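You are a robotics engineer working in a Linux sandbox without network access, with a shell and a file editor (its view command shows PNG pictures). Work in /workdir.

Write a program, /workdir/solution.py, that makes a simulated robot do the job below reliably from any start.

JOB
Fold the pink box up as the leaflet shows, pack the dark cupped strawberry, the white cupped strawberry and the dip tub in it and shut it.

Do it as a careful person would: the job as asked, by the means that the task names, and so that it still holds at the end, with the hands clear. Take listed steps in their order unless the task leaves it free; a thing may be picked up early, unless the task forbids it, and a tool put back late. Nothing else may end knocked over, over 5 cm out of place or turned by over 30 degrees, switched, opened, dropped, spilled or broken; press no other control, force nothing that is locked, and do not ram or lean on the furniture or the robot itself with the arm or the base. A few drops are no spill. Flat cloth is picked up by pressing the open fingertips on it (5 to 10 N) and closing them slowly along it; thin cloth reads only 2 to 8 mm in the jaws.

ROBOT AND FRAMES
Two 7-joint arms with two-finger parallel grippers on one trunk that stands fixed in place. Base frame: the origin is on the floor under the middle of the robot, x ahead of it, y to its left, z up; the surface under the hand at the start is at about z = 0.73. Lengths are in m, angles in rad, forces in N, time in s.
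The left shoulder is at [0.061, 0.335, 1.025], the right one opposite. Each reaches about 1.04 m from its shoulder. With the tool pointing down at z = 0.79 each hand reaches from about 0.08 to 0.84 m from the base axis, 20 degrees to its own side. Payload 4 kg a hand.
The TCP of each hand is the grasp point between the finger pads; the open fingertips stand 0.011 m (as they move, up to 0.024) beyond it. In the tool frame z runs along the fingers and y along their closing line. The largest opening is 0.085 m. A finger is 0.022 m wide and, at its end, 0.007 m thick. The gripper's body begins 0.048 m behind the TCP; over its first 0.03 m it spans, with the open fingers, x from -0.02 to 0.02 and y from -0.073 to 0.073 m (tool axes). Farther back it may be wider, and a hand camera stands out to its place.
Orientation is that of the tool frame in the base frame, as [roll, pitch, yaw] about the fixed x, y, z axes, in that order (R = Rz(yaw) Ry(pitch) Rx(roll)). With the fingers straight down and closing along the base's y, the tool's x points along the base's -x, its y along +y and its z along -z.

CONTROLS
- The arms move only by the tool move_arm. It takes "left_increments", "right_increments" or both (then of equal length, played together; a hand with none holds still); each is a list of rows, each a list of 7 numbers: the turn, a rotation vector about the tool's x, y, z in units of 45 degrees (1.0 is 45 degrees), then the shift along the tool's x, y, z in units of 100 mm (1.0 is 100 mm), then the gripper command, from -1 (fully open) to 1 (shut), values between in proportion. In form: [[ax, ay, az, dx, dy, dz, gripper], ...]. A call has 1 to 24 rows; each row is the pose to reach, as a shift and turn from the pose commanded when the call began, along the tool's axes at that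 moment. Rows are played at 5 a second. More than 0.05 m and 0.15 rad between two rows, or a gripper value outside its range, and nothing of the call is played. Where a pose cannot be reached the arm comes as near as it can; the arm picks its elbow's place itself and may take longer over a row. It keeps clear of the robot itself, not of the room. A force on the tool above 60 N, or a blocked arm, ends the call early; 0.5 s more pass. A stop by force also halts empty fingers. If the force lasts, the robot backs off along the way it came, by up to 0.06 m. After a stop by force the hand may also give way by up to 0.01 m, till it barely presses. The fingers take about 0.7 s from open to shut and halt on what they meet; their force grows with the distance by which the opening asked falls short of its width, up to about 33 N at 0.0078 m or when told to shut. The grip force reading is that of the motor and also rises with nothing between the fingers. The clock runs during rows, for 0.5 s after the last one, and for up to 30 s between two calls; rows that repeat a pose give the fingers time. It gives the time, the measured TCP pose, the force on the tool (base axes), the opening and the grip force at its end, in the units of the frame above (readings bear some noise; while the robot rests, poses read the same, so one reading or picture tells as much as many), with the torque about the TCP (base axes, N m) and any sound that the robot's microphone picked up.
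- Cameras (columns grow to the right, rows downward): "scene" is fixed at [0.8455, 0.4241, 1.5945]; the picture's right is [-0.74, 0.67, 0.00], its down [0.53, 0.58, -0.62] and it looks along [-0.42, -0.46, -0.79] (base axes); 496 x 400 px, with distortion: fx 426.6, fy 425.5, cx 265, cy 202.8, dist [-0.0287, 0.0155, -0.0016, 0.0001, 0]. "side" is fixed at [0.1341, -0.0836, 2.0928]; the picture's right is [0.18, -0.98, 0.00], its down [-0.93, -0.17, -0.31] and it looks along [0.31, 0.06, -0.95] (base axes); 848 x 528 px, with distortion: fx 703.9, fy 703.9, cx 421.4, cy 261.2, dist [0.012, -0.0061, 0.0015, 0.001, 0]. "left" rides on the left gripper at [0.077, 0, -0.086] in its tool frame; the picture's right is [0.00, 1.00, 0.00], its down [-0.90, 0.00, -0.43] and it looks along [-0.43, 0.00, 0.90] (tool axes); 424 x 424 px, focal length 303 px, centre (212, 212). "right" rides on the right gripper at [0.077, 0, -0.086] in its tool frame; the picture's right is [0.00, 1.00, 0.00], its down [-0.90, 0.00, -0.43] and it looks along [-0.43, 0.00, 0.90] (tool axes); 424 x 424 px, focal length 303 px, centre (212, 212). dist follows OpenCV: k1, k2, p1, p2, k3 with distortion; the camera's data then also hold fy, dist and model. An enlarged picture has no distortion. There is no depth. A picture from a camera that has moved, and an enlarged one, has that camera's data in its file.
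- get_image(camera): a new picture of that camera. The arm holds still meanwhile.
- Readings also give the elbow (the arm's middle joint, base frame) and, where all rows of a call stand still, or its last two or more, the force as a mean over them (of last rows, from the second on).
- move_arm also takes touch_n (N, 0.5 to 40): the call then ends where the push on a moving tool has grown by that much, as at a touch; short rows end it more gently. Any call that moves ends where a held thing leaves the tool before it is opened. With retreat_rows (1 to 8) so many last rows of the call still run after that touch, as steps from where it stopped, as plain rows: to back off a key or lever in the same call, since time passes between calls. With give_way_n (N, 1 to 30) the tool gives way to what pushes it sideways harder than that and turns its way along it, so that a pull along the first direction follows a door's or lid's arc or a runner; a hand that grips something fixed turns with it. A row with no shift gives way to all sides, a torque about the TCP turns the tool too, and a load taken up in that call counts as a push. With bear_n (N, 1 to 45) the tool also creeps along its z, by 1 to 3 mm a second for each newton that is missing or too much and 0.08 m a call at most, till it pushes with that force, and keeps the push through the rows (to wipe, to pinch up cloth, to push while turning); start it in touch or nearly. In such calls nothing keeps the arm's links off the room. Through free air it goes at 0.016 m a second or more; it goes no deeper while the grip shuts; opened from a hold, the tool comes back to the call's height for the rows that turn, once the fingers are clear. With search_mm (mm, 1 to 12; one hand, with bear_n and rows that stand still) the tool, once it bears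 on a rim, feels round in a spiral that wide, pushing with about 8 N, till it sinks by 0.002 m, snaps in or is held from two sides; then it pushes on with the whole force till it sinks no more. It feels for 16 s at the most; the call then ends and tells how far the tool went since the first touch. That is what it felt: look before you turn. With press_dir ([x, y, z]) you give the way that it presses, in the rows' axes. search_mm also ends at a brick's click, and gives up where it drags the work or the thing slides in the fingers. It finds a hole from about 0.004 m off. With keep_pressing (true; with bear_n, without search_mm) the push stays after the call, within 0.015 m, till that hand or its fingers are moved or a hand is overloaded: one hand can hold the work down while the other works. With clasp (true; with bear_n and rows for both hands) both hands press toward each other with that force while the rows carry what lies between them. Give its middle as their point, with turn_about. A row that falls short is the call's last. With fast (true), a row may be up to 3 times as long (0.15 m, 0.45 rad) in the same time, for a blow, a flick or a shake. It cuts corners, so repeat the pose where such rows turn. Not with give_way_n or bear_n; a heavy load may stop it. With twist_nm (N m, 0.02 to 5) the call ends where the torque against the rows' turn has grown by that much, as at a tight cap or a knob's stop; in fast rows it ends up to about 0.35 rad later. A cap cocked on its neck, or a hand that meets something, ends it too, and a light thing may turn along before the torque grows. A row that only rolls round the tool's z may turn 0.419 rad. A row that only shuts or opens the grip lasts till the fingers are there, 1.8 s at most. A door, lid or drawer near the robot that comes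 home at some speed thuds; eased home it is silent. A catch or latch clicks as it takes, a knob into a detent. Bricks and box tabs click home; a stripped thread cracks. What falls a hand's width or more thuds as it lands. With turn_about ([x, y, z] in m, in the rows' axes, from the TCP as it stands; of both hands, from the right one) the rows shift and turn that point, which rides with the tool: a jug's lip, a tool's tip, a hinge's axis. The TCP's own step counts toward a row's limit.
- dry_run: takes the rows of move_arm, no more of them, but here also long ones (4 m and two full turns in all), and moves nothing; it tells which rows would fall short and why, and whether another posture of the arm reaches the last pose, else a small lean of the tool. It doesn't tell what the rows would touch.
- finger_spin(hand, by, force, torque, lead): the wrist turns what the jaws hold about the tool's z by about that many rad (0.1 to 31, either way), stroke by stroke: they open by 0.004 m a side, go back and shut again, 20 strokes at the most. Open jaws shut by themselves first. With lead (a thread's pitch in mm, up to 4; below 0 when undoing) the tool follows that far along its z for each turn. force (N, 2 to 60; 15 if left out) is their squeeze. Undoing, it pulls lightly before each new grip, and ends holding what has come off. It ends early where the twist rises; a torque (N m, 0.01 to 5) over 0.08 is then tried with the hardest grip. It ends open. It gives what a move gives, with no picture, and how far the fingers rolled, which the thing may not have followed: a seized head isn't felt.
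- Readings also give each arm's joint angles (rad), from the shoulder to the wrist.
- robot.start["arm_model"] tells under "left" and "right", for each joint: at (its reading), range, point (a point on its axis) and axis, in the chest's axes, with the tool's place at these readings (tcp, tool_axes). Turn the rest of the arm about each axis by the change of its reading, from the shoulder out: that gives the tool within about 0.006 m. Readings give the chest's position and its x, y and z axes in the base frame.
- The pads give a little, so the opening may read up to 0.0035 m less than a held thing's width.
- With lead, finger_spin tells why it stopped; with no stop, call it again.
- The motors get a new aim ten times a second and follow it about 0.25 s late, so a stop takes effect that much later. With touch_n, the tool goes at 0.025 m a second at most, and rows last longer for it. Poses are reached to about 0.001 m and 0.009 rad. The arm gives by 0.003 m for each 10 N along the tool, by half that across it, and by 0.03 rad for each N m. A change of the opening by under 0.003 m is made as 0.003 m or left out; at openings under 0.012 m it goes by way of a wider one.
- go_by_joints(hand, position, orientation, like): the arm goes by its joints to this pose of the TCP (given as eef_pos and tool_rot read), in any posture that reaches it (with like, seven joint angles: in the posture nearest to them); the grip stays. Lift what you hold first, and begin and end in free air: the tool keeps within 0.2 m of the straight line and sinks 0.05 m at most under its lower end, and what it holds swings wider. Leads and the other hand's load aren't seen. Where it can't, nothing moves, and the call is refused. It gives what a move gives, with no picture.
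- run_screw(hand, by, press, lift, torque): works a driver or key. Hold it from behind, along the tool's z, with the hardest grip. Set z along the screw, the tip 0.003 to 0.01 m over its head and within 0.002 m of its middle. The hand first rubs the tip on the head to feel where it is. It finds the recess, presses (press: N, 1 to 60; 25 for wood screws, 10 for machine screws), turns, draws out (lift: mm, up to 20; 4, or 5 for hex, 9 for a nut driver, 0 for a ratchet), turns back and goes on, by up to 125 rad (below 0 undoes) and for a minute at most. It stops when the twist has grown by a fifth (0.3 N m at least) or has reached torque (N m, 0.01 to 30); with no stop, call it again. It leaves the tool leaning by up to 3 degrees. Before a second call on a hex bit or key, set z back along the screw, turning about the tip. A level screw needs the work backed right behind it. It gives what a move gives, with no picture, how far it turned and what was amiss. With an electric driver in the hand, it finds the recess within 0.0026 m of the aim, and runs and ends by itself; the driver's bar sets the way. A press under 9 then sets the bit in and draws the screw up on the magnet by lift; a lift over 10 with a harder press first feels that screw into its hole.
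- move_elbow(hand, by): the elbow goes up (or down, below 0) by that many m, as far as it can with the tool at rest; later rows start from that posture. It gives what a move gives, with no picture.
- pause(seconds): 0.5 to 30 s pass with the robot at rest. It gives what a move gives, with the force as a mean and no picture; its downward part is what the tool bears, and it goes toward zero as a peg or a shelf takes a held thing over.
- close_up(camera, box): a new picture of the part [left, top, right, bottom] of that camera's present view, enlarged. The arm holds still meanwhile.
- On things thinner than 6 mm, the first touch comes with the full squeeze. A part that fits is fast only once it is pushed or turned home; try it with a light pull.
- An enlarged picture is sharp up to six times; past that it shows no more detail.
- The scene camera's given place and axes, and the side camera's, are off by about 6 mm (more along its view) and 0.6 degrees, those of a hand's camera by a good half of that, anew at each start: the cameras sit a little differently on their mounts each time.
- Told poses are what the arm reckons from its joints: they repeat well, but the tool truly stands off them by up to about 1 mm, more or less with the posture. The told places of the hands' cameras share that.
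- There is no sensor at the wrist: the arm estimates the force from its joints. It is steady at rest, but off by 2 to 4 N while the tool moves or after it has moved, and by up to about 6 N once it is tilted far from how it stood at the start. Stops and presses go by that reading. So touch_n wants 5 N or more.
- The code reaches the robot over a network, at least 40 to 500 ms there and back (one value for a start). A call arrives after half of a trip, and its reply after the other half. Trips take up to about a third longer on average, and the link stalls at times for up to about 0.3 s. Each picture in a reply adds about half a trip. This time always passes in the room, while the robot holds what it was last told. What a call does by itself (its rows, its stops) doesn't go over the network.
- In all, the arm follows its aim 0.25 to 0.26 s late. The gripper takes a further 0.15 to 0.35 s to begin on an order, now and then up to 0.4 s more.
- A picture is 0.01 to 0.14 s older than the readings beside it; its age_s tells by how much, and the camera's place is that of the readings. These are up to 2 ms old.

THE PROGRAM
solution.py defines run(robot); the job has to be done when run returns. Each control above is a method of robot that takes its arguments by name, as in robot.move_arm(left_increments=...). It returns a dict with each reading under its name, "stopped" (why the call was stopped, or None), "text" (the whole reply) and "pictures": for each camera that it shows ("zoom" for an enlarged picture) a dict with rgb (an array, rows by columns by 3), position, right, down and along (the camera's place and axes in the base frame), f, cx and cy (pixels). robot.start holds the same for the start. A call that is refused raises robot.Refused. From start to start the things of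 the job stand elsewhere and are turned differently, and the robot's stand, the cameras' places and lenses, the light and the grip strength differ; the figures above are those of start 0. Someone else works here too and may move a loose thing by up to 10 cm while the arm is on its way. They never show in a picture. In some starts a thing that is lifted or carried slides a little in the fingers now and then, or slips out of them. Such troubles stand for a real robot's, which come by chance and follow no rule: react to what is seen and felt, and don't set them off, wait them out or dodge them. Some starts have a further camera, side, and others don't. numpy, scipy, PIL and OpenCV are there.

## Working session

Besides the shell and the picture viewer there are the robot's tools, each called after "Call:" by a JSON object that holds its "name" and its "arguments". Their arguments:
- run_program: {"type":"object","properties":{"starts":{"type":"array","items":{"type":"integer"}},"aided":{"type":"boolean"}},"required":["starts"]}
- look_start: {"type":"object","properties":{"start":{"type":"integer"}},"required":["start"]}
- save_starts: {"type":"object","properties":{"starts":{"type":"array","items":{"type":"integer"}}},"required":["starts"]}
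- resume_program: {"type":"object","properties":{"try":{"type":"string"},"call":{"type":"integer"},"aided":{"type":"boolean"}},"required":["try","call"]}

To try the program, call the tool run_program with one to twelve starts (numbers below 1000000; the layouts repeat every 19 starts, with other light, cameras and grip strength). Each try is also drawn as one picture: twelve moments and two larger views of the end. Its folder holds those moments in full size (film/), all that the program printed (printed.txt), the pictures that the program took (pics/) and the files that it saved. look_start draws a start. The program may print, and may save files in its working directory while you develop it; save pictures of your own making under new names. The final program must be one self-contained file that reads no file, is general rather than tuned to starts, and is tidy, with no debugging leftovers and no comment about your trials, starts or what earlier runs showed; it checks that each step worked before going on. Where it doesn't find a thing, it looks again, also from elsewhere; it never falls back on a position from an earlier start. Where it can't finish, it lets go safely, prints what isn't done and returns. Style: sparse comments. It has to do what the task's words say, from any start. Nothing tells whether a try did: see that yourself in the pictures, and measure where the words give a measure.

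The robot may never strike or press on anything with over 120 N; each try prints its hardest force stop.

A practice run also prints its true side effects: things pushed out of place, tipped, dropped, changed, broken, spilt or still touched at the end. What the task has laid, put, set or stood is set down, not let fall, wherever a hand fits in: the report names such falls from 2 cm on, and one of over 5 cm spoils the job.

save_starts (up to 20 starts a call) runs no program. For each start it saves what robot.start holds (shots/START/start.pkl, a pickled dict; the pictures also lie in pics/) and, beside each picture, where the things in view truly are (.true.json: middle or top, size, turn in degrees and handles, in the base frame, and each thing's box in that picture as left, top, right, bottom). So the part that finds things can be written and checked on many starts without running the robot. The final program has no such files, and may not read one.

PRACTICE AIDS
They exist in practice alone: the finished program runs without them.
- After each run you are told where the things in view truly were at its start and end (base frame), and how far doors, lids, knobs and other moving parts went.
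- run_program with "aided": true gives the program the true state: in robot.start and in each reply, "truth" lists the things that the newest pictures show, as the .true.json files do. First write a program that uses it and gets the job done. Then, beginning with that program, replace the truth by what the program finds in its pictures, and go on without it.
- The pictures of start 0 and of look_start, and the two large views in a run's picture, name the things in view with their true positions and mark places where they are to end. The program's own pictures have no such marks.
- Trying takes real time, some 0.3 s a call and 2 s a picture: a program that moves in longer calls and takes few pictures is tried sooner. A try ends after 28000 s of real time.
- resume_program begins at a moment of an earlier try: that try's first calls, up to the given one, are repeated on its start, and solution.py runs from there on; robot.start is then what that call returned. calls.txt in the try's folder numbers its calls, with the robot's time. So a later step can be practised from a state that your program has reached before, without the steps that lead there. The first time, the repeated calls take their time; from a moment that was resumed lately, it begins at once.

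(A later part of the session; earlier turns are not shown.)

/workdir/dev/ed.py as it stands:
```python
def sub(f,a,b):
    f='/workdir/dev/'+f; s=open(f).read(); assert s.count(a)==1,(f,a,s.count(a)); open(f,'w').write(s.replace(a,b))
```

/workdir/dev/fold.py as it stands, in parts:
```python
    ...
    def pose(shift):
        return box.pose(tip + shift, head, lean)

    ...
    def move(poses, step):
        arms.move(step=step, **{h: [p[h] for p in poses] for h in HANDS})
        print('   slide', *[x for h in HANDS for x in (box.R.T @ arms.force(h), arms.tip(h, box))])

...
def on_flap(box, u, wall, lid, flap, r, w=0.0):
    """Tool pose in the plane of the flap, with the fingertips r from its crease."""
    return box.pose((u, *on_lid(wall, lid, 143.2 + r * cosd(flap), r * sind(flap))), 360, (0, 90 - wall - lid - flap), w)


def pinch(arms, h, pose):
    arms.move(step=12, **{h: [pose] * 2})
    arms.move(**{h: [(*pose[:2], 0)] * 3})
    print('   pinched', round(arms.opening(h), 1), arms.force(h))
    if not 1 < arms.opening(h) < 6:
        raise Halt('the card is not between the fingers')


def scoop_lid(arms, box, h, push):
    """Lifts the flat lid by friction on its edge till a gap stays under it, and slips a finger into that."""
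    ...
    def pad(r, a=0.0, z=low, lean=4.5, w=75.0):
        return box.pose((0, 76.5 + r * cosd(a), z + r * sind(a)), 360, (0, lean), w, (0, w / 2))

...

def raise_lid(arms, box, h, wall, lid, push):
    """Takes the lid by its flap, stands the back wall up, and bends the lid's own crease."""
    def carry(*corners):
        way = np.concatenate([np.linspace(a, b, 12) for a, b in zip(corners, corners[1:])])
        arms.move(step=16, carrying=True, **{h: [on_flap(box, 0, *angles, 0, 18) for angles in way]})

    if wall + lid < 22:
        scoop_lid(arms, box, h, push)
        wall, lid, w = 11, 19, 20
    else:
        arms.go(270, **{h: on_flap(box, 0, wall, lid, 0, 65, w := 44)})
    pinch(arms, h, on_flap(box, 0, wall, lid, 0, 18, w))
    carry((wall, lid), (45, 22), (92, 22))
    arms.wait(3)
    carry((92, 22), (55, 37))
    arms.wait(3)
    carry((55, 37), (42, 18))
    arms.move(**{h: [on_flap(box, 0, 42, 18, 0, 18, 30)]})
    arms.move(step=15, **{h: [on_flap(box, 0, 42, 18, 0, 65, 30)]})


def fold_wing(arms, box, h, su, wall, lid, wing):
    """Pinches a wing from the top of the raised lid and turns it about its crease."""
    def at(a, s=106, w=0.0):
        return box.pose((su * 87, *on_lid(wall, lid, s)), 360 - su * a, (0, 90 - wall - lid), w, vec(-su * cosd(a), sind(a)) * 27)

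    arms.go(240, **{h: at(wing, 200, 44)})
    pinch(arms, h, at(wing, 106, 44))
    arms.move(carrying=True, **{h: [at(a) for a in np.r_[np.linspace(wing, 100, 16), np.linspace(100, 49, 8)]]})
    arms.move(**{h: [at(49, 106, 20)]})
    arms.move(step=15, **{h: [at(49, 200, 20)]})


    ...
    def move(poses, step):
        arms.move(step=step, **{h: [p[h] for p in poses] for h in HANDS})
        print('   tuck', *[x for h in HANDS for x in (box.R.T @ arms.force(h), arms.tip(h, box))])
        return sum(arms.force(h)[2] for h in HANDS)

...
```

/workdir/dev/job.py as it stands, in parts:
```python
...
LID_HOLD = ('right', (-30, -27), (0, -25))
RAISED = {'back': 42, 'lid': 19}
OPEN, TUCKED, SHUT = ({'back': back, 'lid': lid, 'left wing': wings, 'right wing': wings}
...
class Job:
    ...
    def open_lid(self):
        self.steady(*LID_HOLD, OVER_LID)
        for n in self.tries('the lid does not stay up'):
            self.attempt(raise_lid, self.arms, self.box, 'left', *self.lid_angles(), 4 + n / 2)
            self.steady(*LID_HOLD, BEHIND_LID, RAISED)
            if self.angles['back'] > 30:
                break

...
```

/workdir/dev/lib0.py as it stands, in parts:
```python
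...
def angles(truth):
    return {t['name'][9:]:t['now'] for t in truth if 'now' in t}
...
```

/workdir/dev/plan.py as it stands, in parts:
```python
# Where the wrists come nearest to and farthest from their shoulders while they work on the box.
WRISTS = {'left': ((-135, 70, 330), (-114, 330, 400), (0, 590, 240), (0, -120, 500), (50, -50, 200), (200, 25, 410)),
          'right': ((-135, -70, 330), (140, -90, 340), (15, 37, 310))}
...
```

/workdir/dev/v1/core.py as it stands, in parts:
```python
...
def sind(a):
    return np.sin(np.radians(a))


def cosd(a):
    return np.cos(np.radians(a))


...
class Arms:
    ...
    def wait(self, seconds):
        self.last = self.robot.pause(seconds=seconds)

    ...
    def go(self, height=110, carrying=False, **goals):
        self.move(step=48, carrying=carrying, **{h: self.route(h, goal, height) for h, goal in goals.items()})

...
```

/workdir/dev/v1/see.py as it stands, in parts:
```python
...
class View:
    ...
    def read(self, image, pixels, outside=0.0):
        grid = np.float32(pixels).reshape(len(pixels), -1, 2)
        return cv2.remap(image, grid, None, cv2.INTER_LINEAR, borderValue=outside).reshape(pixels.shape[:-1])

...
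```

Call:
{"name": "run_program", "arguments": {"starts": [1900,2851,3802,4753,5704,6655,7606,8557]}}

```text
start 1900: the program ran to its end; ended at 681 s after 307 calls; force stops 0; side effects: none; picture: runs/074_start1900/film.png
truly, at the start (base frame, m): pink box middle [0.491, 0.044, 0.731], turned 12.0 degrees; dark cupped strawberry middle [0.613, -0.218, 0.752], turned 55.0 degrees; pink box inside top [0.491, 0.046, 0.733], turned 12.0 degrees; white cupped strawberry middle [0.573, -0.275, 0.752], turned 55.0 degrees; dip tub middle [0.533, -0.333, 0.749], turned -35.0 degrees; pink box left side middle [0.377, 0.02, 0.731], turned to -0.0 degrees (shut 90.0, open 0.0); pink box left back ear middle [0.357, 0.119, 0.731], turned to 0.0 degrees (shut 90.0, open 0.0); pink box left front ear middle [0.399, -0.08, 0.731], turned to -0.0 degrees (shut 90.0, open 0.0); pink box back wall middle [0.47, 0.143, 0.731], turned to -0.0 degrees (shut 90.0, open 0.0); pink box front wall middle [0.512, -0.055, 0.731], turned to -0.0 degrees (shut 90.0, open 0.0); pink box wall top middle [0.518, -0.082, 0.731], turned to -0.0 degrees (shut 90.0, open 0.0); order tray middle [0.573, -0.275, 0.735], turned -35.0 degrees; pink box left lid wing middle [0.346, 0.218, 0.731], turned to 0.0 degrees (shut 90.0, open 0.0); pink box inner wall middle [0.523, -0.109, 0.731], turned to -0.0 degrees (shut 90.0, open 0.0); pink box lid middle [0.45, 0.237, 0.731], turned to 0.0 degrees (shut 90.0, open 0.0); pink box right side middle [0.605, 0.068, 0.731], turned to 0.0 degrees (shut 90.0, open 0.0)
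truly, at the end (base frame, m): pink box middle [0.513, 0.028, 0.731], turned 9.0 degrees; dark cupped strawberry middle [0.56, 0.049, 0.751], turned 99.0 degrees; white cupped strawberry middle [0.46, 0.034, 0.751], turned 95.0 degrees; dip tub middle [0.515, 0.016, 0.748], turned 28.0 degrees; order tray middle [0.573, -0.275, 0.735], turned -35.0 degrees; pink box left front ear middle [0.462, -0.054, 0.756], turned to 89.6 degrees (shut 90.0, open 0.0); pink box wall top middle [0.524, -0.044, 0.781], turned to 88.8 degrees (shut 90.0, open 0.0); pink box front wall middle [0.524, -0.048, 0.756], turned to 89.4 degrees (shut 90.0, open 0.0); pink box inner wall middle [0.523, -0.041, 0.757], turned to 90.3 degrees (shut 90.0, open 0.0); pink box lid flap middle [0.523, -0.037, 0.758], turned to 89.9 degrees (shut 90.0, open 0.0); pink box right front ear middle [0.585, -0.035, 0.756], turned to 89.6 degrees (shut 90.0, open 0.0); pink box left lid wing middle [0.426, 0.017, 0.761], turned to 88.0 degrees (shut 90.0, open 0.0); pink box left side middle [0.422, 0.015, 0.756], turned to 90.8 degrees (shut 90.0, open 0.0); pink box lid middle [0.512, 0.033, 0.779], turned to 90.4 degrees (shut 90.0, open 0.0); pink box back wall middle [0.501, 0.104, 0.756], turned to 90.5 degrees (shut 90.0, open 0.0); pink box left back ear middle [0.439, 0.091, 0.756], turned to 90.0 degrees (shut 90.0, open 0.0)
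truly, parts that move: pink box left side turns from 90 (shut) to 0 (open) degrees: -0 at the start, -0 to 160.4 on the way, 90.8 at the end; pink box left back ear turns from 90 (shut) to 0 (open) degrees: 0 at the start, -76.8 to 158.2 on the way, 90 at the end; pink box left front ear turns from 90 (shut) to 0 (open) degrees: -0 at the start, -76.9 to 157.7 on the way, 89.6 at the end; pink box back wall turns from 90 (shut) to 0 (open) degrees: -0 at the start, -0 to 90.5 on the way, 90.5 at the end; pink box front wall turns from 90 (shut) to 0 (open) degrees: -0 at the start, -0 to 90.5 on the way, 89.4 at the end; pink box wall top turns from 90 (shut) to 0 (open) degrees: -0 at the start, -0.7 to 97.8 on the way, 88.8 at the end; pink box left lid wing turns from 90 (shut) to 0 (open) degrees: 0 at the start, -0.2 to 105.4 on the way, 88 at the end; pink box inner wall turns from 90 (shut) to 0 (open) degrees: -0 at the start, -1.6 to 105.2 on the way, 90.3 at the end

start 2851: the program ran to its end; ended at 623 s after 277 calls; force stops 0; side effects: none; picture: runs/074_start2851/film.png
truly, at the start (base frame, m): pink box middle [0.477, 0.069, 0.731], turned -11.0 degrees; dark cupped strawberry middle [0.386, -0.203, 0.752], turned 148.0 degrees; pink box inside top [0.477, 0.07, 0.733], turned -11.0 degrees; white cupped strawberry middle [0.445, -0.24, 0.752], turned 148.0 degrees; dip tub middle [0.505, -0.277, 0.749], turned 58.0 degrees; order tray middle [0.445, -0.24, 0.735], turned 58.0 degrees; pink box left side middle [0.363, 0.091, 0.731], turned to 0.0 degrees (shut 90.0, open 0.0); pink box front wall middle [0.457, -0.031, 0.731], turned to -0.0 degrees (shut 90.0, open 0.0); pink box back wall middle [0.496, 0.168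, 0.731], turned to -0.0 degrees (shut 90.0, open 0.0); pink box wall top middle [0.452, -0.058, 0.731], turned to -0.0 degrees (shut 90.0, open 0.0); pink box left front ear middle [0.343, -0.009, 0.731], turned to -0.0 degrees (shut 90.0, open 0.0); pink box right side middle [0.591, 0.046, 0.731], turned to 0.0 degrees (shut 90.0, open 0.0); pink box left back ear middle [0.383, 0.19, 0.731], turned to 0.0 degrees (shut 90.0, open 0.0); pink box inner wall middle [0.446, -0.085, 0.731], turned to 0.0 degrees (shut 90.0, open 0.0); pink box right front ear middle [0.571, -0.055, 0.731], turned to -0.0 degrees (shut 90.0, open 0.0); pink box right back ear middle [0.61, 0.145, 0.731], turned to 0.0 degrees (shut 90.0, open 0.0)
truly, at the end (base frame, m): pink box middle [0.475, 0.063, 0.731], turned -11.0 degrees; dark cupped strawberry middle [0.527, 0.068, 0.751], turned 77.0 degrees; pink box inside top [0.476, 0.064, 0.733], turned -11.0 degrees; white cupped strawberry middle [0.429, 0.088, 0.751], turned -103.0 degrees; dip tub middle [0.473, 0.052, 0.748], turned 94.0 degrees; order tray middle [0.445, -0.24, 0.735], turned 58.0 degrees; pink box wall top middle [0.461, -0.01, 0.781], turned to 90.2 degrees (shut 90.0, open 0.0); pink box left back ear middle [0.428, 0.147, 0.756], turned to 90.0 degrees (shut 90.0, open 0.0); pink box front wall middle [0.46, -0.013, 0.756], turned to 89.4 degrees (shut 90.0, open 0.0); pink box right front ear middle [0.522, -0.022, 0.756], turned to 89.6 degrees (shut 90.0, open 0.0); pink box inner wall middle [0.462, -0.006, 0.756], turned to 89.0 degrees (shut 90.0, open 0.0); pink box lid flap middle [0.462, -0.003, 0.757], turned to 89.3 degrees (shut 90.0, open 0.0); pink box back wall middle [0.491, 0.137, 0.756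], turned to 90.5 degrees (shut 90.0, open 0.0); pink box left front ear middle [0.4, 0.003, 0.756], turned to 89.6 degrees (shut 90.0, open 0.0); pink box right back ear middle [0.552, 0.122, 0.756], turned to 90.0 degrees (shut 90.0, open 0.0); pink box left lid wing middle [0.39, 0.082, 0.76], turned to 88.0 degrees (shut 90.0, open 0.0)
truly, parts that move: pink box left side turns from 90 (shut) to 0 (open) degrees: 0 at the start, 0 to 160.4 on the way, 90.9 at the end; pink box front wall turns from 90 (shut) to 0 (open) degrees: -0 at the start, -0 to 90.6 on the way, 89.4 at the end; pink box back wall turns from 90 (shut) to 0 (open) degrees: -0 at the start, -0 to 90.5 on the way, 90.5 at the end; pink box wall top turns from 90 (shut) to 0 (open) degrees: -0 at the start, -0.5 to 98.1 on the way, 90.2 at the end; pink box left front ear turns from 90 (shut) to 0 (open) degrees: -0 at the start, -77.1 to 159.8 on the way, 89.6 at the end; pink box right side turns from 90 (shut) to 0 (open) degrees: 0 at the start, 0 to 160.3 on the way, 90.9 at the end; pink box left back ear turns from 90 (shut) to 0 (open) degrees: 0 at the start, -77 to 158.1 on the way, 90 at the end; pink box inner wall turns from 90 (shut) to 0 (open) degrees: 0 at the start, -0.6 to 107.8 on the way, 89 at the end

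start 3802: the program ran to its end; ended at 747 s after 296 calls; force stops 0; side effects: none; picture: runs/074_start3802/film.png
truly, at the start (base frame, m): pink box middle [0.351, 0.08, 0.731], turned 2.0 degrees; dark cupped strawberry middle [0.318, -0.324, 0.752], turned -175.0 degrees; pink box inside top [0.351, 0.082, 0.733], turned 2.0 degrees; white cupped strawberry middle [0.387, -0.318, 0.752], turned -175.0 degrees; dip tub middle [0.457, -0.312, 0.749], turned 95.0 degrees; order tray middle [0.387, -0.318, 0.735], turned 95.0 degrees; box leaflet middle [0.705, 0.013, 0.863], turned -79.0 degrees; pink box right front ear middle [0.471, -0.018, 0.731], turned to -0.0 degrees (shut 90.0, open 0.0); pink box right side middle [0.467, 0.084, 0.731], turned to 0.0 degrees (shut 90.0, open 0.0); pink box front wall middle [0.355, -0.021, 0.731], turned to -0.0 degrees (shut 90.0, open 0.0); pink box wall top middle [0.356, -0.049, 0.731], turned to -0.0 degrees (shut 90.0, open 0.0); pink box inner wall middle [0.357, -0.077, 0.731], turned to -0.0 degrees (shut 90.0, open 0.0); pink box right back ear middle [0.463, 0.185, 0.731], turned to 0.0 degrees (shut 90.0, open 0.0); pink box back wall middle [0.348, 0.181, 0.731], turned to -0.0 degrees (shut 90.0, open 0.0)
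truly, at the end (base frame, m): pink box middle [0.378, -0.014, 0.731], turned -12.0 degrees; dark cupped strawberry middle [0.43, -0.009, 0.751], turned -105.0 degrees; pink box inside top [0.378, -0.013, 0.733], turned -12.0 degrees; white cupped strawberry middle [0.332, 0.012, 0.751], turned -106.0 degrees; dip tub middle [0.376, -0.023, 0.748], turned 94.0 degrees; order tray middle [0.387, -0.318, 0.735], turned 95.0 degrees; pink box wall top middle [0.362, -0.086, 0.78], turned to 93.1 degrees (shut 90.0, open 0.0); pink box right front ear middle [0.423, -0.099, 0.756], turned to 89.6 degrees (shut 90.0, open 0.0); pink box front wall middle [0.361, -0.089, 0.756], turned to 89.4 degrees (shut 90.0, open 0.0); pink box inner wall middle [0.363, -0.082, 0.756], turned to 86.0 degrees (shut 90.0, open 0.0); pink box lid flap middle [0.363, -0.079, 0.757], turned to 89.5 degrees (shut 90.0, open 0.0); pink box left front ear middle [0.302, -0.073, 0.756], turned to 89.6 degrees (shut 90.0, open 0.0); pink box right lid wing middle [0.464, -0.031, 0.76], turned to 87.9 degrees (shut 90.0, open 0.0); pink box right side middle [0.467, -0.034, 0.756], turned to 90.4 degrees (shut 90.0, open 0.0); pink box lid middle [0.379, -0.01, 0.779], turned to 90.8 degrees (shut 90.0, open 0.0); pink box left lid wing middle [0.292, 0.006, 0.76], turned to 88.0 degrees (shut 90.0, open 0.0)
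truly, parts that move: pink box right front ear turns from 90 (shut) to 0 (open) degrees: -0 at the start, -76.8 to 160.2 on the way, 89.6 at the end; pink box right side turns from 90 (shut) to 0 (open) degrees: 0 at the start, 0 to 160.4 on the way, 90.4 at the end; pink box front wall turns from 90 (shut) to 0 (open) degrees: -0 at the start, -0 to 90.5 on the way, 89.4 at the end; pink box wall top turns from 90 (shut) to 0 (open) degrees: -0 at the start, -0 to 97.4 on the way, 93.1 at the end; pink box inner wall turns from 90 (shut) to 0 (open) degrees: -0 at the start, -1.6 to 109.5 on the way, 86 at the end; pink box right back ear turns from 90 (shut) to 0 (open) degrees: 0 at the start, -76.8 to 157.3 on the way, 90.1 at the end; pink box back wall turns from 90 (shut) to 0 (open) degrees: -0 at the start, -0 to 90.5 on the way, 90.5 at the end; pink box left front ear turns from 90 (shut) to 0 (open) degrees: -0 at the start, -77.4 to 160.5 on the way, 89.6 at the end
Halted: out of reach, approached as far as the arm can: row 11 (row 11: the arm would meet the other arm; short by 0.01 m and 0.035 rad)

start 4753: the program ran to its end; ended at 691 s after 311 calls; force stops 0; side effects: none; picture: runs/074_start4753/film.png
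truly, at the start (base frame, m): pink box middle [0.559, 0.074, 0.731], turned 25.0 degrees; dark cupped strawberry middle [0.537, -0.188, 0.752], turned 90.0 degrees; pink box inside top [0.558, 0.076, 0.733], turned 25.0 degrees; white cupped strawberry middle [0.537, -0.258, 0.752], turned 90.0 degrees; dip tub middle [0.538, -0.328, 0.749], turned 0.0 degrees; pink box back wall middle [0.516, 0.166, 0.731], turned to -0.0 degrees (shut 90.0, open 0.0); pink box left back ear middle [0.411, 0.116, 0.731], turned to 0.0 degrees (shut 90.0, open 0.0); pink box right back ear middle [0.621, 0.215, 0.731], turned to 0.0 degrees (shut 90.0, open 0.0); pink box lid middle [0.475, 0.253, 0.731], turned to -0.0 degrees (shut 90.0, open 0.0); pink box left side middle [0.454, 0.025, 0.731], turned to 0.0 degrees (shut 90.0, open 0.0); pink box right side middle [0.664, 0.124, 0.731], turned to 0.0 degrees (shut 90.0, open 0.0); order tray middle [0.538, -0.258, 0.735], turned 0.0 degrees; pink box left lid wing middle [0.378, 0.211, 0.731], turned to 0.0 degrees (shut 90.0, open 0.0); pink box right lid wing middle [0.569, 0.301, 0.731], turned to 0.0 degrees (shut 90.0, open 0.0); pink box front wall middle [0.602, -0.017, 0.731], turned to -0.0 degrees (shut 90.0, open 0.0); pink box wall top middle [0.614, -0.043, 0.731], turned to -0.0 degrees (shut 90.0, open 0.0)
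truly, at the end (base frame, m): pink box middle [0.543, 0.088, 0.731], turned 5.0 degrees; dark cupped strawberry middle [0.59, 0.105, 0.751], turned 94.0 degrees; pink box inside top [0.543, 0.09, 0.733], turned 5.0 degrees; white cupped strawberry middle [0.493, 0.097, 0.751], turned 95.0 degrees; order tray middle [0.538, -0.258, 0.735], turned 0.0 degrees; pink box left back ear middle [0.473, 0.156, 0.756], turned to 90.0 degrees (shut 90.0, open 0.0); pink box back wall middle [0.537, 0.164, 0.756], turned to 90.5 degrees (shut 90.0, open 0.0); pink box left front ear middle [0.487, 0.01, 0.756], turned to 89.6 degrees (shut 90.0, open 0.0); pink box wall top middle [0.549, 0.015, 0.781], turned to 87.4 degrees (shut 90.0, open 0.0); pink box front wall middle [0.549, 0.012, 0.756], turned to 89.4 degrees (shut 90.0, open 0.0); pink box lid middle [0.542, 0.093, 0.779], turned to 90.9 degrees (shut 90.0, open 0.0); pink box inner wall middle [0.549, 0.019, 0.757], turned to 91.7 degrees (shut 90.0, open 0.0); pink box left lid wing middle [0.455, 0.083, 0.76], turned to 88.0 degrees (shut 90.0, open 0.0); pink box lid flap middle [0.548, 0.022, 0.757], turned to 89.5 degrees (shut 90.0, open 0.0); pink box left side middle [0.452, 0.081, 0.756], turned to 90.9 degrees (shut 90.0, open 0.0)
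truly, parts that move: pink box back wall turns from 90 (shut) to 0 (open) degrees: -0 at the start, -0 to 90.5 on the way, 90.5 at the end; pink box left back ear turns from 90 (shut) to 0 (open) degrees: 0 at the start, -77.1 to 157.8 on the way, 90 at the end; pink box right back ear turns from 90 (shut) to 0 (open) degrees: 0 at the start, -77 to 157.3 on the way, 90 at the end; pink box lid turns from 90 (shut) to 0 (open) degrees: -0 at the start, -0.5 to 90.9 on the way, 90.9 at the end; pink box left side turns from 90 (shut) to 0 (open) degrees: 0 at the start, 0 to 160.4 on the way, 90.9 at the end; pink box right side turns from 90 (shut) to 0 (open) degrees: 0 at the start, 0 to 160.4 on the way, 90.7 at the end; pink box left lid wing turns from 90 (shut) to 0 (open) degrees: 0 at the start, 0 to 108 on the way, 88 at the end; pink box right lid wing turns from 90 (shut) to 0 (open) degrees: 0 at the start, -0.2 to 105.6 on the way, 88 at the end

start 5704: the program ran to its end; ended at 650 s after 287 calls; force stops 0; side effects: none; picture: runs/074_start5704/film.png
truly, at the start (base frame, m): pink box middle [0.474, -0.022, 0.731], turned -13.0 degrees; dark cupped strawberry middle [0.505, -0.277, 0.752], turned 15.0 degrees; pink box inside top [0.474, -0.02, 0.733], turned -13.0 degrees; white cupped strawberry middle [0.438, -0.295, 0.752], turned 15.0 degrees; dip tub middle [0.37, -0.314, 0.749], turned -75.0 degrees; pink box back wall middle [0.496, 0.077, 0.731], turned to -0.0 degrees (shut 90.0, open 0.0); pink box left side middle [0.361, 0.004, 0.731], turned to 0.0 degrees (shut 90.0, open 0.0); pink box left back ear middle [0.383, 0.102, 0.731], turned to 0.0 degrees (shut 90.0, open 0.0); pink box lid middle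 [0.518, 0.17, 0.731], turned to 0.0 degrees (shut 90.0, open 0.0); pink box right side middle [0.587, -0.048, 0.731], turned to 0.0 degrees (shut 90.0, open 0.0); pink box right back ear middle [0.609, 0.051, 0.731], turned to 0.0 degrees (shut 90.0, open 0.0); pink box front wall middle [0.452, -0.121, 0.731], turned to -0.0 degrees (shut 90.0, open 0.0); pink box left lid wing middle [0.415, 0.197, 0.731], turned to 0.0 degrees (shut 90.0, open 0.0); pink box left front ear middle [0.338, -0.096, 0.731], turned to -0.0 degrees (shut 90.0, open 0.0); pink box wall top middle [0.445, -0.148, 0.731], turned to -0.0 degrees (shut 90.0, open 0.0); pink box right lid wing middle [0.621, 0.15, 0.731], turned to 0.0 degrees (shut 90.0, open 0.0)
truly, at the end (base frame, m): pink box middle [0.455, -0.017, 0.731], turned -12.0 degrees; dark cupped strawberry middle [0.507, -0.015, 0.751], turned 79.0 degrees; pink box inside top [0.456, -0.016, 0.733], turned -12.0 degrees; white cupped strawberry middle [0.409, 0.007, 0.751], turned 75.0 degrees; dip tub middle [0.454, -0.029, 0.748], turned -36.0 degrees; order tray middle [0.438, -0.295, 0.735], turned -75.0 degrees; pink box wall top middle [0.44, -0.09, 0.78], turned to 90.7 degrees (shut 90.0, open 0.0); pink box front wall middle [0.44, -0.093, 0.756], turned to 89.4 degrees (shut 90.0, open 0.0); pink box right front ear middle [0.501, -0.102, 0.755], turned to 89.6 degrees (shut 90.0, open 0.0); pink box inner wall middle [0.441, -0.086, 0.756], turned to 88.5 degrees (shut 90.0, open 0.0); pink box lid flap middle [0.442, -0.083, 0.757], turned to 89.5 degrees (shut 90.0, open 0.0); pink box left front ear middle [0.38, -0.077, 0.756], turned to 89.6 degrees (shut 90.0, open 0.0); pink box lid middle [0.456, -0.013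, 0.779], turned to 90.8 degrees (shut 90.0, open 0.0); pink box right lid wing middle [0.541, -0.033, 0.76], turned to 88.0 degrees (shut 90.0, open 0.0); pink box right side middle [0.544, -0.036, 0.756], turned to 91.1 degrees (shut 90.0, open 0.0); pink box left lid wing middle [0.37, 0.002, 0.76], turned to 88.0 degrees (shut 90.0, open 0.0)
truly, parts that move: pink box back wall turns from 90 (shut) to 0 (open) degrees: -0 at the start, -0 to 90.5 on the way, 90.5 at the end; pink box left side turns from 90 (shut) to 0 (open) degrees: 0 at the start, 0 to 160.3 on the way, 90.7 at the end; pink box left back ear turns from 90 (shut) to 0 (open) degrees: 0 at the start, -76.5 to 160.3 on the way, 91.2 at the end; pink box lid turns from 90 (shut) to 0 (open) degrees: 0 at the start, -0.3 to 90.8 on the way, 90.8 at the end; pink box right side turns from 90 (shut) to 0 (open) degrees: 0 at the start, 0 to 160.5 on the way, 91.1 at the end; pink box right back ear turns from 90 (shut) to 0 (open) degrees: 0 at the start, -77.1 to 159.5 on the way, 90.5 at the end; pink box front wall turns from 90 (shut) to 0 (open) degrees: -0 at the start, -0 to 90.6 on the way, 89.4 at the end; pink box left lid wing turns from 90 (shut) to 0 (open) degrees: 0 at the start, 0 to 106.9 on the way, 88 at the end

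start 6655: the program ran to its end; ended at 651 s after 284 calls; force stops 0; side effects: none; picture: runs/074_start6655/film.png
truly, at the start (base frame, m): pink box middle [0.458, 0.055, 0.731], turned -12.0 degrees; dark cupped strawberry middle [0.362, -0.172, 0.752], turned 173.0 degrees; pink box inside top [0.458, 0.057, 0.733], turned -12.0 degrees; white cupped strawberry middle [0.431, -0.18, 0.752], turned 173.0 degrees; dip tub middle [0.501, -0.189, 0.749], turned 83.0 degrees; pink box back wall middle [0.48, 0.154, 0.731], turned to -0.0 degrees (shut 90.0, open 0.0); pink box left side middle [0.344, 0.08, 0.731], turned to 0.0 degrees (shut 90.0, open 0.0); pink box left back ear middle [0.366, 0.178, 0.731], turned to 0.0 degrees (shut 90.0, open 0.0); pink box front wall middle [0.436, -0.044, 0.731], turned to -0.0 degrees (shut 90.0, open 0.0); pink box right side middle [0.571, 0.03, 0.731], turned to 0.0 degrees (shut 90.0, open 0.0); pink box right back ear middle [0.593, 0.129, 0.731], turned to 0.0 degrees (shut 90.0, open 0.0); pink box wall top middle [0.431, -0.071, 0.731], turned to -0.0 degrees (shut 90.0, open 0.0); pink box lid middle [0.5, 0.248, 0.731], turned to 0.0 degrees (shut 90.0, open 0.0); pink box left front ear middle [0.323, -0.02, 0.731], turned to -0.0 degrees (shut 90.0, open 0.0); pink box right front ear middle [0.55, -0.07, 0.731], turned to -0.0 degrees (shut 90.0, open 0.0); pink box inner wall middle [0.425, -0.098, 0.731], turned to 0.0 degrees (shut 90.0, open 0.0)
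truly, at the end (base frame, m): pink box middle [0.471, 0.067, 0.731], turned -11.0 degrees; dark cupped strawberry middle [0.524, 0.073, 0.751], turned -101.0 degrees; pink box inside top [0.471, 0.069, 0.733], turned -11.0 degrees; white cupped strawberry middle [0.425, 0.091, 0.751], turned -104.0 degrees; dip tub middle [0.469, 0.057, 0.748], turned 109.0 degrees; order tray middle [0.431, -0.18, 0.735], turned 83.0 degrees; pink box wall top middle [0.457, -0.005, 0.78], turned to 91.6 degrees (shut 90.0, open 0.0); pink box left back ear middle [0.422, 0.15, 0.756], turned to 92.3 degrees (shut 90.0, open 0.0); pink box front wall middle [0.456, -0.008, 0.756], turned to 89.4 degrees (shut 90.0, open 0.0); pink box back wall middle [0.486, 0.142, 0.756], turned to 90.5 degrees (shut 90.0, open 0.0); pink box right front ear middle [0.518, -0.017, 0.756], turned to 89.6 degrees (shut 90.0, open 0.0); pink box inner wall middle [0.458, -0.001, 0.756], turned to 87.5 degrees (shut 90.0, open 0.0); pink box lid flap middle [0.458, 0.002, 0.757], turned to 89.6 degrees (shut 90.0, open 0.0); pink box left front ear middle [0.396, 0.007, 0.756], turned to 89.6 degrees (shut 90.0, open 0.0); pink box right back ear middle [0.548, 0.127, 0.756], turned to 90.7 degrees (shut 90.0, open 0.0); pink box left lid wing middle [0.385, 0.086, 0.76], turned to 88.0 degrees (shut 90.0, open 0.0)
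truly, parts that move: pink box back wall turns from 90 (shut) to 0 (open) degrees: -0 at the start, -0 to 90.6 on the way, 90.5 at the end; pink box left side turns from 90 (shut) to 0 (open) degrees: 0 at the start, 0 to 160.4 on the way, 90.9 at the end; pink box left back ear turns from 90 (shut) to 0 (open) degrees: 0 at the start, -76.8 to 160.2 on the way, 92.3 at the end; pink box front wall turns from 90 (shut) to 0 (open) degrees: -0 at the start, -0 to 90.6 on the way, 89.4 at the end; pink box right side turns from 90 (shut) to 0 (open) degrees: 0 at the start, 0 to 160.5 on the way, 90.2 at the end; pink box right back ear turns from 90 (shut) to 0 (open) degrees: 0 at the start, -77.1 to 157.1 on the way, 90.7 at the end; pink box wall top turns from 90 (shut) to 0 (open) degrees: -0 at the start, -0 to 98.3 on the way, 91.6 at the end; pink box lid turns from 90 (shut) to 0 (open) degrees: 0 at the start, -0.3 to 90.7 on the way, 90.7 at the end

start 7606: the program ran to its end; ended at 656 s after 285 calls; force stops 0; side effects: none; picture: runs/074_start7606/film.png
truly, at the start (base frame, m): pink box middle [0.388, 0.104, 0.731], turned -5.0 degrees; dark cupped strawberry middle [0.398, -0.232, 0.752], turned 178.0 degrees; pink box inside top [0.388, 0.106, 0.733], turned -5.0 degrees; white cupped strawberry middle [0.468, -0.234, 0.752], turned 178.0 degrees; dip tub middle [0.538, -0.236, 0.749], turned 88.0 degrees; pink box right back ear middle [0.513, 0.194, 0.731], turned to 0.0 degrees (shut 90.0, open 0.0); pink box right side middle [0.504, 0.093, 0.731], turned to 0.0 degrees (shut 90.0, open 0.0); box leaflet middle [0.741, 0.174, 0.863], turned -95.0 degrees; pink box back wall middle [0.398, 0.205, 0.731],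 turned to -0.0 degrees (shut 90.0, open 0.0); pink box right lid wing middle [0.512, 0.294, 0.731], turned to 0.0 degrees (shut 90.0, open 0.0); pink box right front ear middle [0.494, -0.009, 0.731], turned to -0.0 degrees (shut 90.0, open 0.0); pink box lid middle [0.407, 0.3, 0.731], turned to 0.0 degrees (shut 90.0, open 0.0); pink box front wall middle [0.379, 0.003, 0.731], turned to -0.0 degrees (shut 90.0, open 0.0); order tray middle [0.468, -0.234, 0.735], turned 88.0 degrees; pink box wall top middle [0.376, -0.025, 0.731], turned to -0.0 degrees (shut 90.0, open 0.0); pink box left back ear middle [0.282, 0.215, 0.731], turned to 0.0 degrees (shut 90.0, open 0.0)
truly, at the end (base frame, m): pink box middle [0.413, 0.068, 0.731], turned -7.0 degrees; dark cupped strawberry middle [0.467, 0.079, 0.751], turned -100.0 degrees; pink box inside top [0.414, 0.07, 0.733], turned -7.0 degrees; white cupped strawberry middle [0.367, 0.091, 0.751], turned -99.0 degrees; dip tub middle [0.414, 0.058, 0.748], turned 119.0 degrees; order tray middle [0.468, -0.234, 0.735], turned 88.0 degrees; pink box wall top middle [0.404, -0.005, 0.78], turned to 93.0 degrees (shut 90.0, open 0.0); pink box back wall middle [0.423, 0.144, 0.756], turned to 90.5 degrees (shut 90.0, open 0.0); pink box left back ear middle [0.359, 0.149, 0.756], turned to 90.2 degrees (shut 90.0, open 0.0); pink box right front ear middle [0.465, -0.012, 0.755], turned to 89.6 degrees (shut 90.0, open 0.0); pink box front wall middle [0.404, -0.008, 0.756], turned to 89.4 degrees (shut 90.0, open 0.0); pink box inner wall middle [0.405, -0.001, 0.756], turned to 86.2 degrees (shut 90.0, open 0.0); pink box lid flap middle [0.405, 0.002, 0.757], turned to 89.6 degrees (shut 90.0, open 0.0); pink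 box right back ear middle [0.485, 0.133, 0.755], turned to 90.1 degrees (shut 90.0, open 0.0); pink box left front ear middle [0.342, 0.003, 0.756], turned to 89.6 degrees (shut 90.0, open 0.0); pink box lid middle [0.414, 0.073, 0.779], turned to 90.7 degrees (shut 90.0, open 0.0)
truly, parts that move: pink box right back ear turns from 90 (shut) to 0 (open) degrees: 0 at the start, -76.8 to 158.8 on the way, 90.1 at the end; pink box right side turns from 90 (shut) to 0 (open) degrees: 0 at the start, 0 to 160.4 on the way, 91.2 at the end; pink box back wall turns from 90 (shut) to 0 (open) degrees: -0 at the start, -0 to 90.5 on the way, 90.5 at the end; pink box right lid wing turns from 90 (shut) to 0 (open) degrees: 0 at the start, 0 to 116.4 on the way, 88.1 at the end; pink box right front ear turns from 90 (shut) to 0 (open) degrees: -0 at the start, -76.8 to 158.6 on the way, 89.6 at the end; pink box lid turns from 90 (shut) to 0 (open) degrees: 0 at the start, -0.3 to 90.7 on the way, 90.7 at the end; pink box front wall turns from 90 (shut) to 0 (open) degrees: -0 at the start, -0 to 90.5 on the way, 89.4 at the end; pink box wall top turns from 90 (shut) to 0 (open) degrees: -0 at the start, -0 to 98 on the way, 93 at the end

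start 8557: the program ran to its end; ended at 701 s after 317 calls; force stops 0; side effects: none; picture: runs/074_start8557/film.png
truly, at the start (base frame, m): pink box middle [0.443, 0.076, 0.731], turned 23.0 degrees; dark cupped strawberry middle [0.548, -0.329, 0.752], turned -86.0 degrees; pink box inside top [0.442, 0.078, 0.733], turned 23.0 degrees; white cupped strawberry middle [0.544, -0.259, 0.752], turned -86.0 degrees; dip tub middle [0.539, -0.189, 0.749], turned -176.0 degrees; order tray middle [0.543, -0.259, 0.735], turned -176.0 degrees; pink box right side middle [0.55, 0.121, 0.731], turned to -0.0 degrees (shut 90.0, open 0.0); pink box right front ear middle [0.59, 0.027, 0.731], turned to -0.0 degrees (shut 90.0, open 0.0); pink box right back ear middle [0.51, 0.214, 0.731], turned to 0.0 degrees (shut 90.0, open 0.0); box leaflet middle [0.78, 0.114, 0.863], turned -104.0 degrees; pink box front wall middle [0.482, -0.017, 0.731], turned to -0.0 degrees (shut 90.0, open 0.0); pink box back wall middle [0.403, 0.169, 0.731], turned to -0.0 degrees (shut 90.0, open 0.0); pink box wall top middle [0.493, -0.043, 0.731], turned to -0.0 degrees (shut 90.0, open 0.0); pink box inner wall middle [0.504, -0.068, 0.731], turned to -0.0 degrees (shut 90.0, open 0.0); pink box right lid wing middle [0.462, 0.302, 0.731], turned to 0.0 degrees (shut 90.0, open 0.0); pink box left side middle [0.336, 0.031, 0.731], turned to -0.0 degrees (shut 90.0, open 0.0)
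truly, at the end (base frame, m): pink box middle [0.477, 0.088, 0.731], turned 6.0 degrees; dark cupped strawberry middle [0.525, 0.109, 0.751], turned -88.0 degrees; pink box inside top [0.477, 0.09, 0.733], turned 6.0 degrees; white cupped strawberry middle [0.425, 0.1, 0.751], turned -90.0 degrees; dip tub middle [0.479, 0.077, 0.748], turned -133.0 degrees; order tray middle [0.543, -0.259, 0.735], turned -176.0 degrees; pink box back wall middle [0.469, 0.164, 0.756], turned to 90.5 degrees (shut 90.0, open 0.0); pink box left back ear middle [0.406, 0.155, 0.756], turned to 90.2 degrees (shut 90.0, open 0.0); pink box right back ear middle [0.533, 0.167, 0.756], turned to 90.2 degrees (shut 90.0, open 0.0); pink box wall top middle [0.484, 0.015, 0.78], turned to 90.7 degrees (shut 90.0, open 0.0); pink box left front ear middle [0.422, 0.009, 0.756], turned to 89.6 degrees (shut 90.0, open 0.0); pink box front wall middle [0.484, 0.012, 0.756], turned to 89.4 degrees (shut 90.0, open 0.0); pink box lid middle [0.476, 0.093, 0.78], turned to 90.1 degrees (shut 90.0, open 0.0); pink box inner wall middle [0.484, 0.019, 0.756], turned to 88.5 degrees (shut 90.0, open 0.0); pink box lid flap middle [0.483, 0.022, 0.759], turned to 90.2 degrees (shut 90.0, open 0.0); pink box left lid wing middle [0.389, 0.081, 0.761], turned to 88.0 degrees (shut 90.0, open 0.0)
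truly, parts that move: pink box right side turns from 90 (shut) to 0 (open) degrees: -0 at the start, -0 to 160.6 on the way, 91 at the end; pink box right front ear turns from 90 (shut) to 0 (open) degrees: -0 at the start, -77.6 to 158.4 on the way, 89.6 at the end; pink box right back ear turns from 90 (shut) to 0 (open) degrees: 0 at the start, -77.5 to 159.1 on the way, 90.2 at the end; pink box front wall turns from 90 (shut) to 0 (open) degrees: -0 at the start, -0 to 90.5 on the way, 89.4 at the end; pink box back wall turns from 90 (shut) to 0 (open) degrees: -0 at the start, -0 to 90.5 on the way, 90.5 at the end; pink box wall top turns from 90 (shut) to 0 (open) degrees: -0 at the start, -0 to 98.3 on the way, 90.7 at the end; pink box inner wall turns from 90 (shut) to 0 (open) degrees: -0 at the start, -1.5 to 109.2 on the way, 88.5 at the end; pink box right lid wing turns from 90 (shut) to 0 (open) degrees: 0 at the start, 0 to 106.3 on the way, 88 at the end
```

```bash
cd /workdir
mkdir -p dev/v2; cp dev/core.py dev/see.py dev/item.py dev/plan.py dev/fold.py dev/job.py dev/dbg.py dev/v2/
sh dev/lg.sh 074_start3802 130; for d in runs/074*; do echo $d; grep -E "back=|pinched" $d/log.txt | sed -E 's/ err +(\[[^]]*\])?//; s/  +/ /g; s/\/nan//g; s/pinched ([0-9.]+).*/p\1/; s/^[0-9]+ v[0-9]+ look //' | tr '\n' '|'; echo; done
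```

```text
== 074_start3802
 place 42972 124 [36. -52.] -10
54 v7 look 0.78 MOVED [28. -40.3 -6.3] err 
 place 6866 64 [12. -4.] -10
68 v8 look 0.83 MOVED [10.8 -1.3 -2.8] err 
 place 930 67 [-28. -68.] -15
82 v9 look 0.79 MOVED [-9.6 -52.2 -4.7] err 
 place 250 15 [-12. -20.] -15
 miss [-10.3 3.3 23.8] [-36.2 34.3 22.3]
 miss [-7. -0.4 19.7] [-29.6 34.1 15. ]
128 v12 look 0.80 err ls=95/nan lfe=-42/nan lbe=-44/nan
 miss [7.5 0.7 16.1] [41. 35. 22.3]
 miss [7.3 1.1 18.6] [35. 34.9 18.4]
176 v15 look 0.85 err rs=94/nan rfe=-42/nan rbe=-43/nan
213 v18 look 0.85 err rs=86/nan rbe=91/nan
233 v19 look 0.84 err ls=86/nan lbe=91/nan
272 v22 look 0.82 err ls=86/nan lfe=90/nan
292 v23 look 0.83 err rs=86/nan rfe=90/nan
302 v24 look 0.82 err rs=92/nan
311 v25 look 0.82 err ls=92/nan
352 v26 look 0.79 err front=49/nan
 >> 383.5 heard: click, click
 rim [-5. -2.2 27.7] [-0.2 -69.7 50.3]
390 v27 look 0.84 err front=89/nan
 pinched 2.7 [1.7 1.7 1. ]
 >> 445.2 left hand out of reach, approached as far as the arm can: row 11 (row 11: the arm would meet the other arm; sh
Halted: out of reach, approached as far as the arm can: row 11 (row 11: the arm would meet the other arm; short by 0.01 m and 0.03
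 >> 448.2 left hand out of reach, approached as far as the arm can: row 3 (row 3: the arm would meet the other arm; shor
452 v30 look 0.81 err back=32/nan lid=9/nan
 pinched 2.7 [-1.4 1. 3.2]
480 v31 look 0.87 err back=32/nan lid=9/nan rw=48/nan
 pinched 2.7 [0.9 0.6 2.9]
507 v32 look 0.81 err back=32/nan lid=9/nan lw=49/nan
 pinched 2.7 [1. 1. 1.5]
566 v33 look 0.79 err back=46/nan lid=15/nan flap=82/nan
579 v35 survey [[318.0, -324.0], [388.0, -318.0]]
583 v36 again [[319.0, -324.0], [389.0, -317.0]]
588 v37 item [319. -323.9 730. ] -82 step 0.0
 set [-0.5 -0.3 10.5] 40.800000000000004 [1.3 0.1 0.9]
610 v38 packed [array([49.9, 13.1])]
615 v39 survey [[389.0, -317.0]]
619 v40 again [[389.0, -317.0]]
623 v41 item [389. -318. 730.] -82 step 1.0
 set [-0.3 0.1 9. ] 40.4 [-0.4 0.5 3.8]
646 v42 packed [array([50.1, 14. ]), array([-49.1, 15. ])]
650 v43 survey []
654 v44 survey [[458.0, -310.0]]
657 v45 again [[458.0, -311.0]]
660 v46 item [458. -311. 730.] -12 step 0.0
 set [0.1 -0.1 13.1] 47.6 [0.6 0.9 4.2]
682 v47 packed [array([50., 13.]), array([-49.1, 15.1]), array([1., -10.])]
 tuck [4.9 0.7 0.8] [79.8 186.8 133.2] [-5.3 2.8 1.1] [-80.2 186.6 138.7]
 tuck [3. 0.1 2.2] [86.6 46.2 136. ] [-4.9 1.2 1. ] [-86.1 45.3 137.6]
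 tuck [1.7 -0.4 5. ] [87.1 -1.4 103.3] [-2. 4. 4.3] [-85.7 -0.8 103.8]
 tuck [-1.2 0.3 2. ] [95.6 -9.4 87.5] [1.3 3.1 1.9] [-96.2 -11.1 87.7]
 tuck [-0.8 -0.6 1.4] [132.1 2.7 97.6] [1.4 2.3 2.3] [-132.9 2.4 101.7]
712 v48 look 0.85 err back=91/nan lid=59/nan lw=48/nan rw=52/nan
 shut [-0.3 0.9 3.6] [-0.2 -18.1 53.4]
737 v49 look 0.97 err back=91/nan lid=89/nan lw=90/nan rw=90/nan
runs/074_start1900
 p2.7|0.71 back=40 lid=17| p2.7|0.67 back=41 lid=15 rw=47| p2.7|0.83 back=41 lid=13 lw=45| p2.7|0.84 back=44 lid=19 flap=79|0.90 MOVED [ 1.2 -7.5 -0.2]back=92 lid=57 lw=50 rw=50|0.97 back=90 lid=89 lw=90 rw=90|
runs/074_start2851
 p3.2|0.64 back=43 lid=13| p2.9|0.77 back=39 lid=15 rw=48| p2.9|0.71 back=47 lid=6 lw=42| p2.9|0.77 back=45 lid=15 flap=77|0.93 MOVED [-1.1 -7.1 0.3]back=92 lid=58 lw=85 rw=87|0.99 back=90 lid=90 lw=90 rw=90|
runs/074_start3802
 p2.7|0.81 back=32 lid=9| p2.7|0.87 back=32 lid=9 rw=48| p2.7|0.81 back=32 lid=9 lw=49| p2.7|0.79 back=46 lid=15 flap=82|0.85 back=91 lid=59 lw=48 rw=52|0.97 back=91 lid=89 lw=90 rw=90|
runs/074_start4753
 p2.9|0.75 back=43 lid=13| p2.9|0.78 back=43 lid=13 rw=46| p2.9|0.72 back=48 lid=5 lw=41| p2.9|0.80 back=44 lid=16 flap=77|0.91 MOVED [-0.5 -8.2 0.3]back=91 lid=58 lw=50 rw=86|0.99 back=90 lid=90 lw=90 rw=90|
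runs/074_start5704
 p2.9|0.69 back=43 lid=14| p2.9|0.68 back=48 lid=5 rw=41| p3.3|0.82 back=27 lid=28 lw=60| p2.9|0.67 back=44 lid=16 flap=78|0.89 MOVED [ 0. -5.1 -0.5]back=92 lid=59 lw=50 rw=51|0.99 back=89 lid=90 lw=90 rw=90|
runs/074_start6655
 p2.7|0.72 back=42 lid=16| p2.7|0.78 back=43 lid=13 rw=47| p2.7|0.67 back=43 lid=12 lw=47| p3.2|0.77 back=46 lid=14 flap=84|0.76 MOVED [-0.1 -5.6 0.1]back=92 lid=58 lw=47 rw=50|0.99 back=90 lid=89 lw=90 rw=90|
runs/074_start7606
 p3.2|0.65 back=43 lid=14| p2.9|0.67 back=50 lid=3 rw=40| p3.2|0.82 back=35 lid=20 lw=53| p2.9|0.79 back=46 lid=14 flap=81|0.92 MOVED [-0.4 -9.1 -1.4]back=91 lid=58 lw=50 rw=50|0.99 back=90 lid=90 lw=90 rw=90|
runs/074_start8557
 p2.7|0.74 back=43 lid=14| p2.7|0.81 back=47 lid=7 rw=43| p2.7|0.83 back=38 lid=16 lw=50| p2.7|0.82 back=46 lid=14 flap=83|0.86 MOVED [-0.5 -5. 0.8]back=91 lid=58 lw=50 rw=86|0.98 back=90 lid=89 lw=90 rw=90|
```

```bash
cd /workdir; python3 - <<'E'
exec(open('dev/ed.py').read())
s=open('dev/fold.py').read()
a=s.index("def raise_lid("); b=s.index("def fold_wing(")
s=s[:a]+'''def raise_lid(arms, box, h, wall, lid, push):
    """Takes the lid by its flap and stands the back wall up; merely pushed, the lid's own crease would give instead."""
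    def at(angles, r=18, w=0.0):
        return on_flap(box, 25, *angles, 0, r, w)

    start, up, rest = (wall, lid), (86, 20), (38, 12)
    if wall + lid < 22:
        scoop_lid(arms, box, h, push)
        start = (11, 19)
    else:
        arms.go(270, **{h: at(start, 65, 40)})
    pinch(arms, h, at(start, 18, 40))
    arms.move(step=16, carrying=True, **{h: [at(a) for a in np.linspace(start, up, 20)]})
    arms.wait(4)
    arms.move(step=16, carrying=True, **{h: [at(a) for a in np.linspace(up, rest, 12)]})
    arms.move(**{h: [at(rest, 18, 30)]})
    arms.move(step=15, **{h: [at(rest, 65, 30)]})


'''+s[b:]
s=s.replace("return box.pose((0, 76.5 + r * cosd(a), z + r * sind(a)), 360, (0, lean), w, (0, w / 2))","return box.pose((25, 76.5 + r * cosd(a), z + r * sind(a)), 360, (0, lean), w, (0, w / 2))")
s=s.replace("pinch(arms, h, at(start, 18, 40))","pinch(arms, h, at(start, 18, 30))")
open('dev/fold.py','w').write(s)
sub('job.py',"RAISED = {'back': 42, 'lid': 19}","RAISED = {'back': 41, 'lid': 14}")
sub('job.py',"if self.angles['back'] > 30:","if self.angles['back'] > 26 and self.angles['back'] + self.angles['lid'] > 38:")
sub('plan.py',"(0, 590, 240), (0, -120, 500)","(25, 590, 240), (25, -60, 520)")
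E
sh dev/b.sh
```

```text
06:38:35
```

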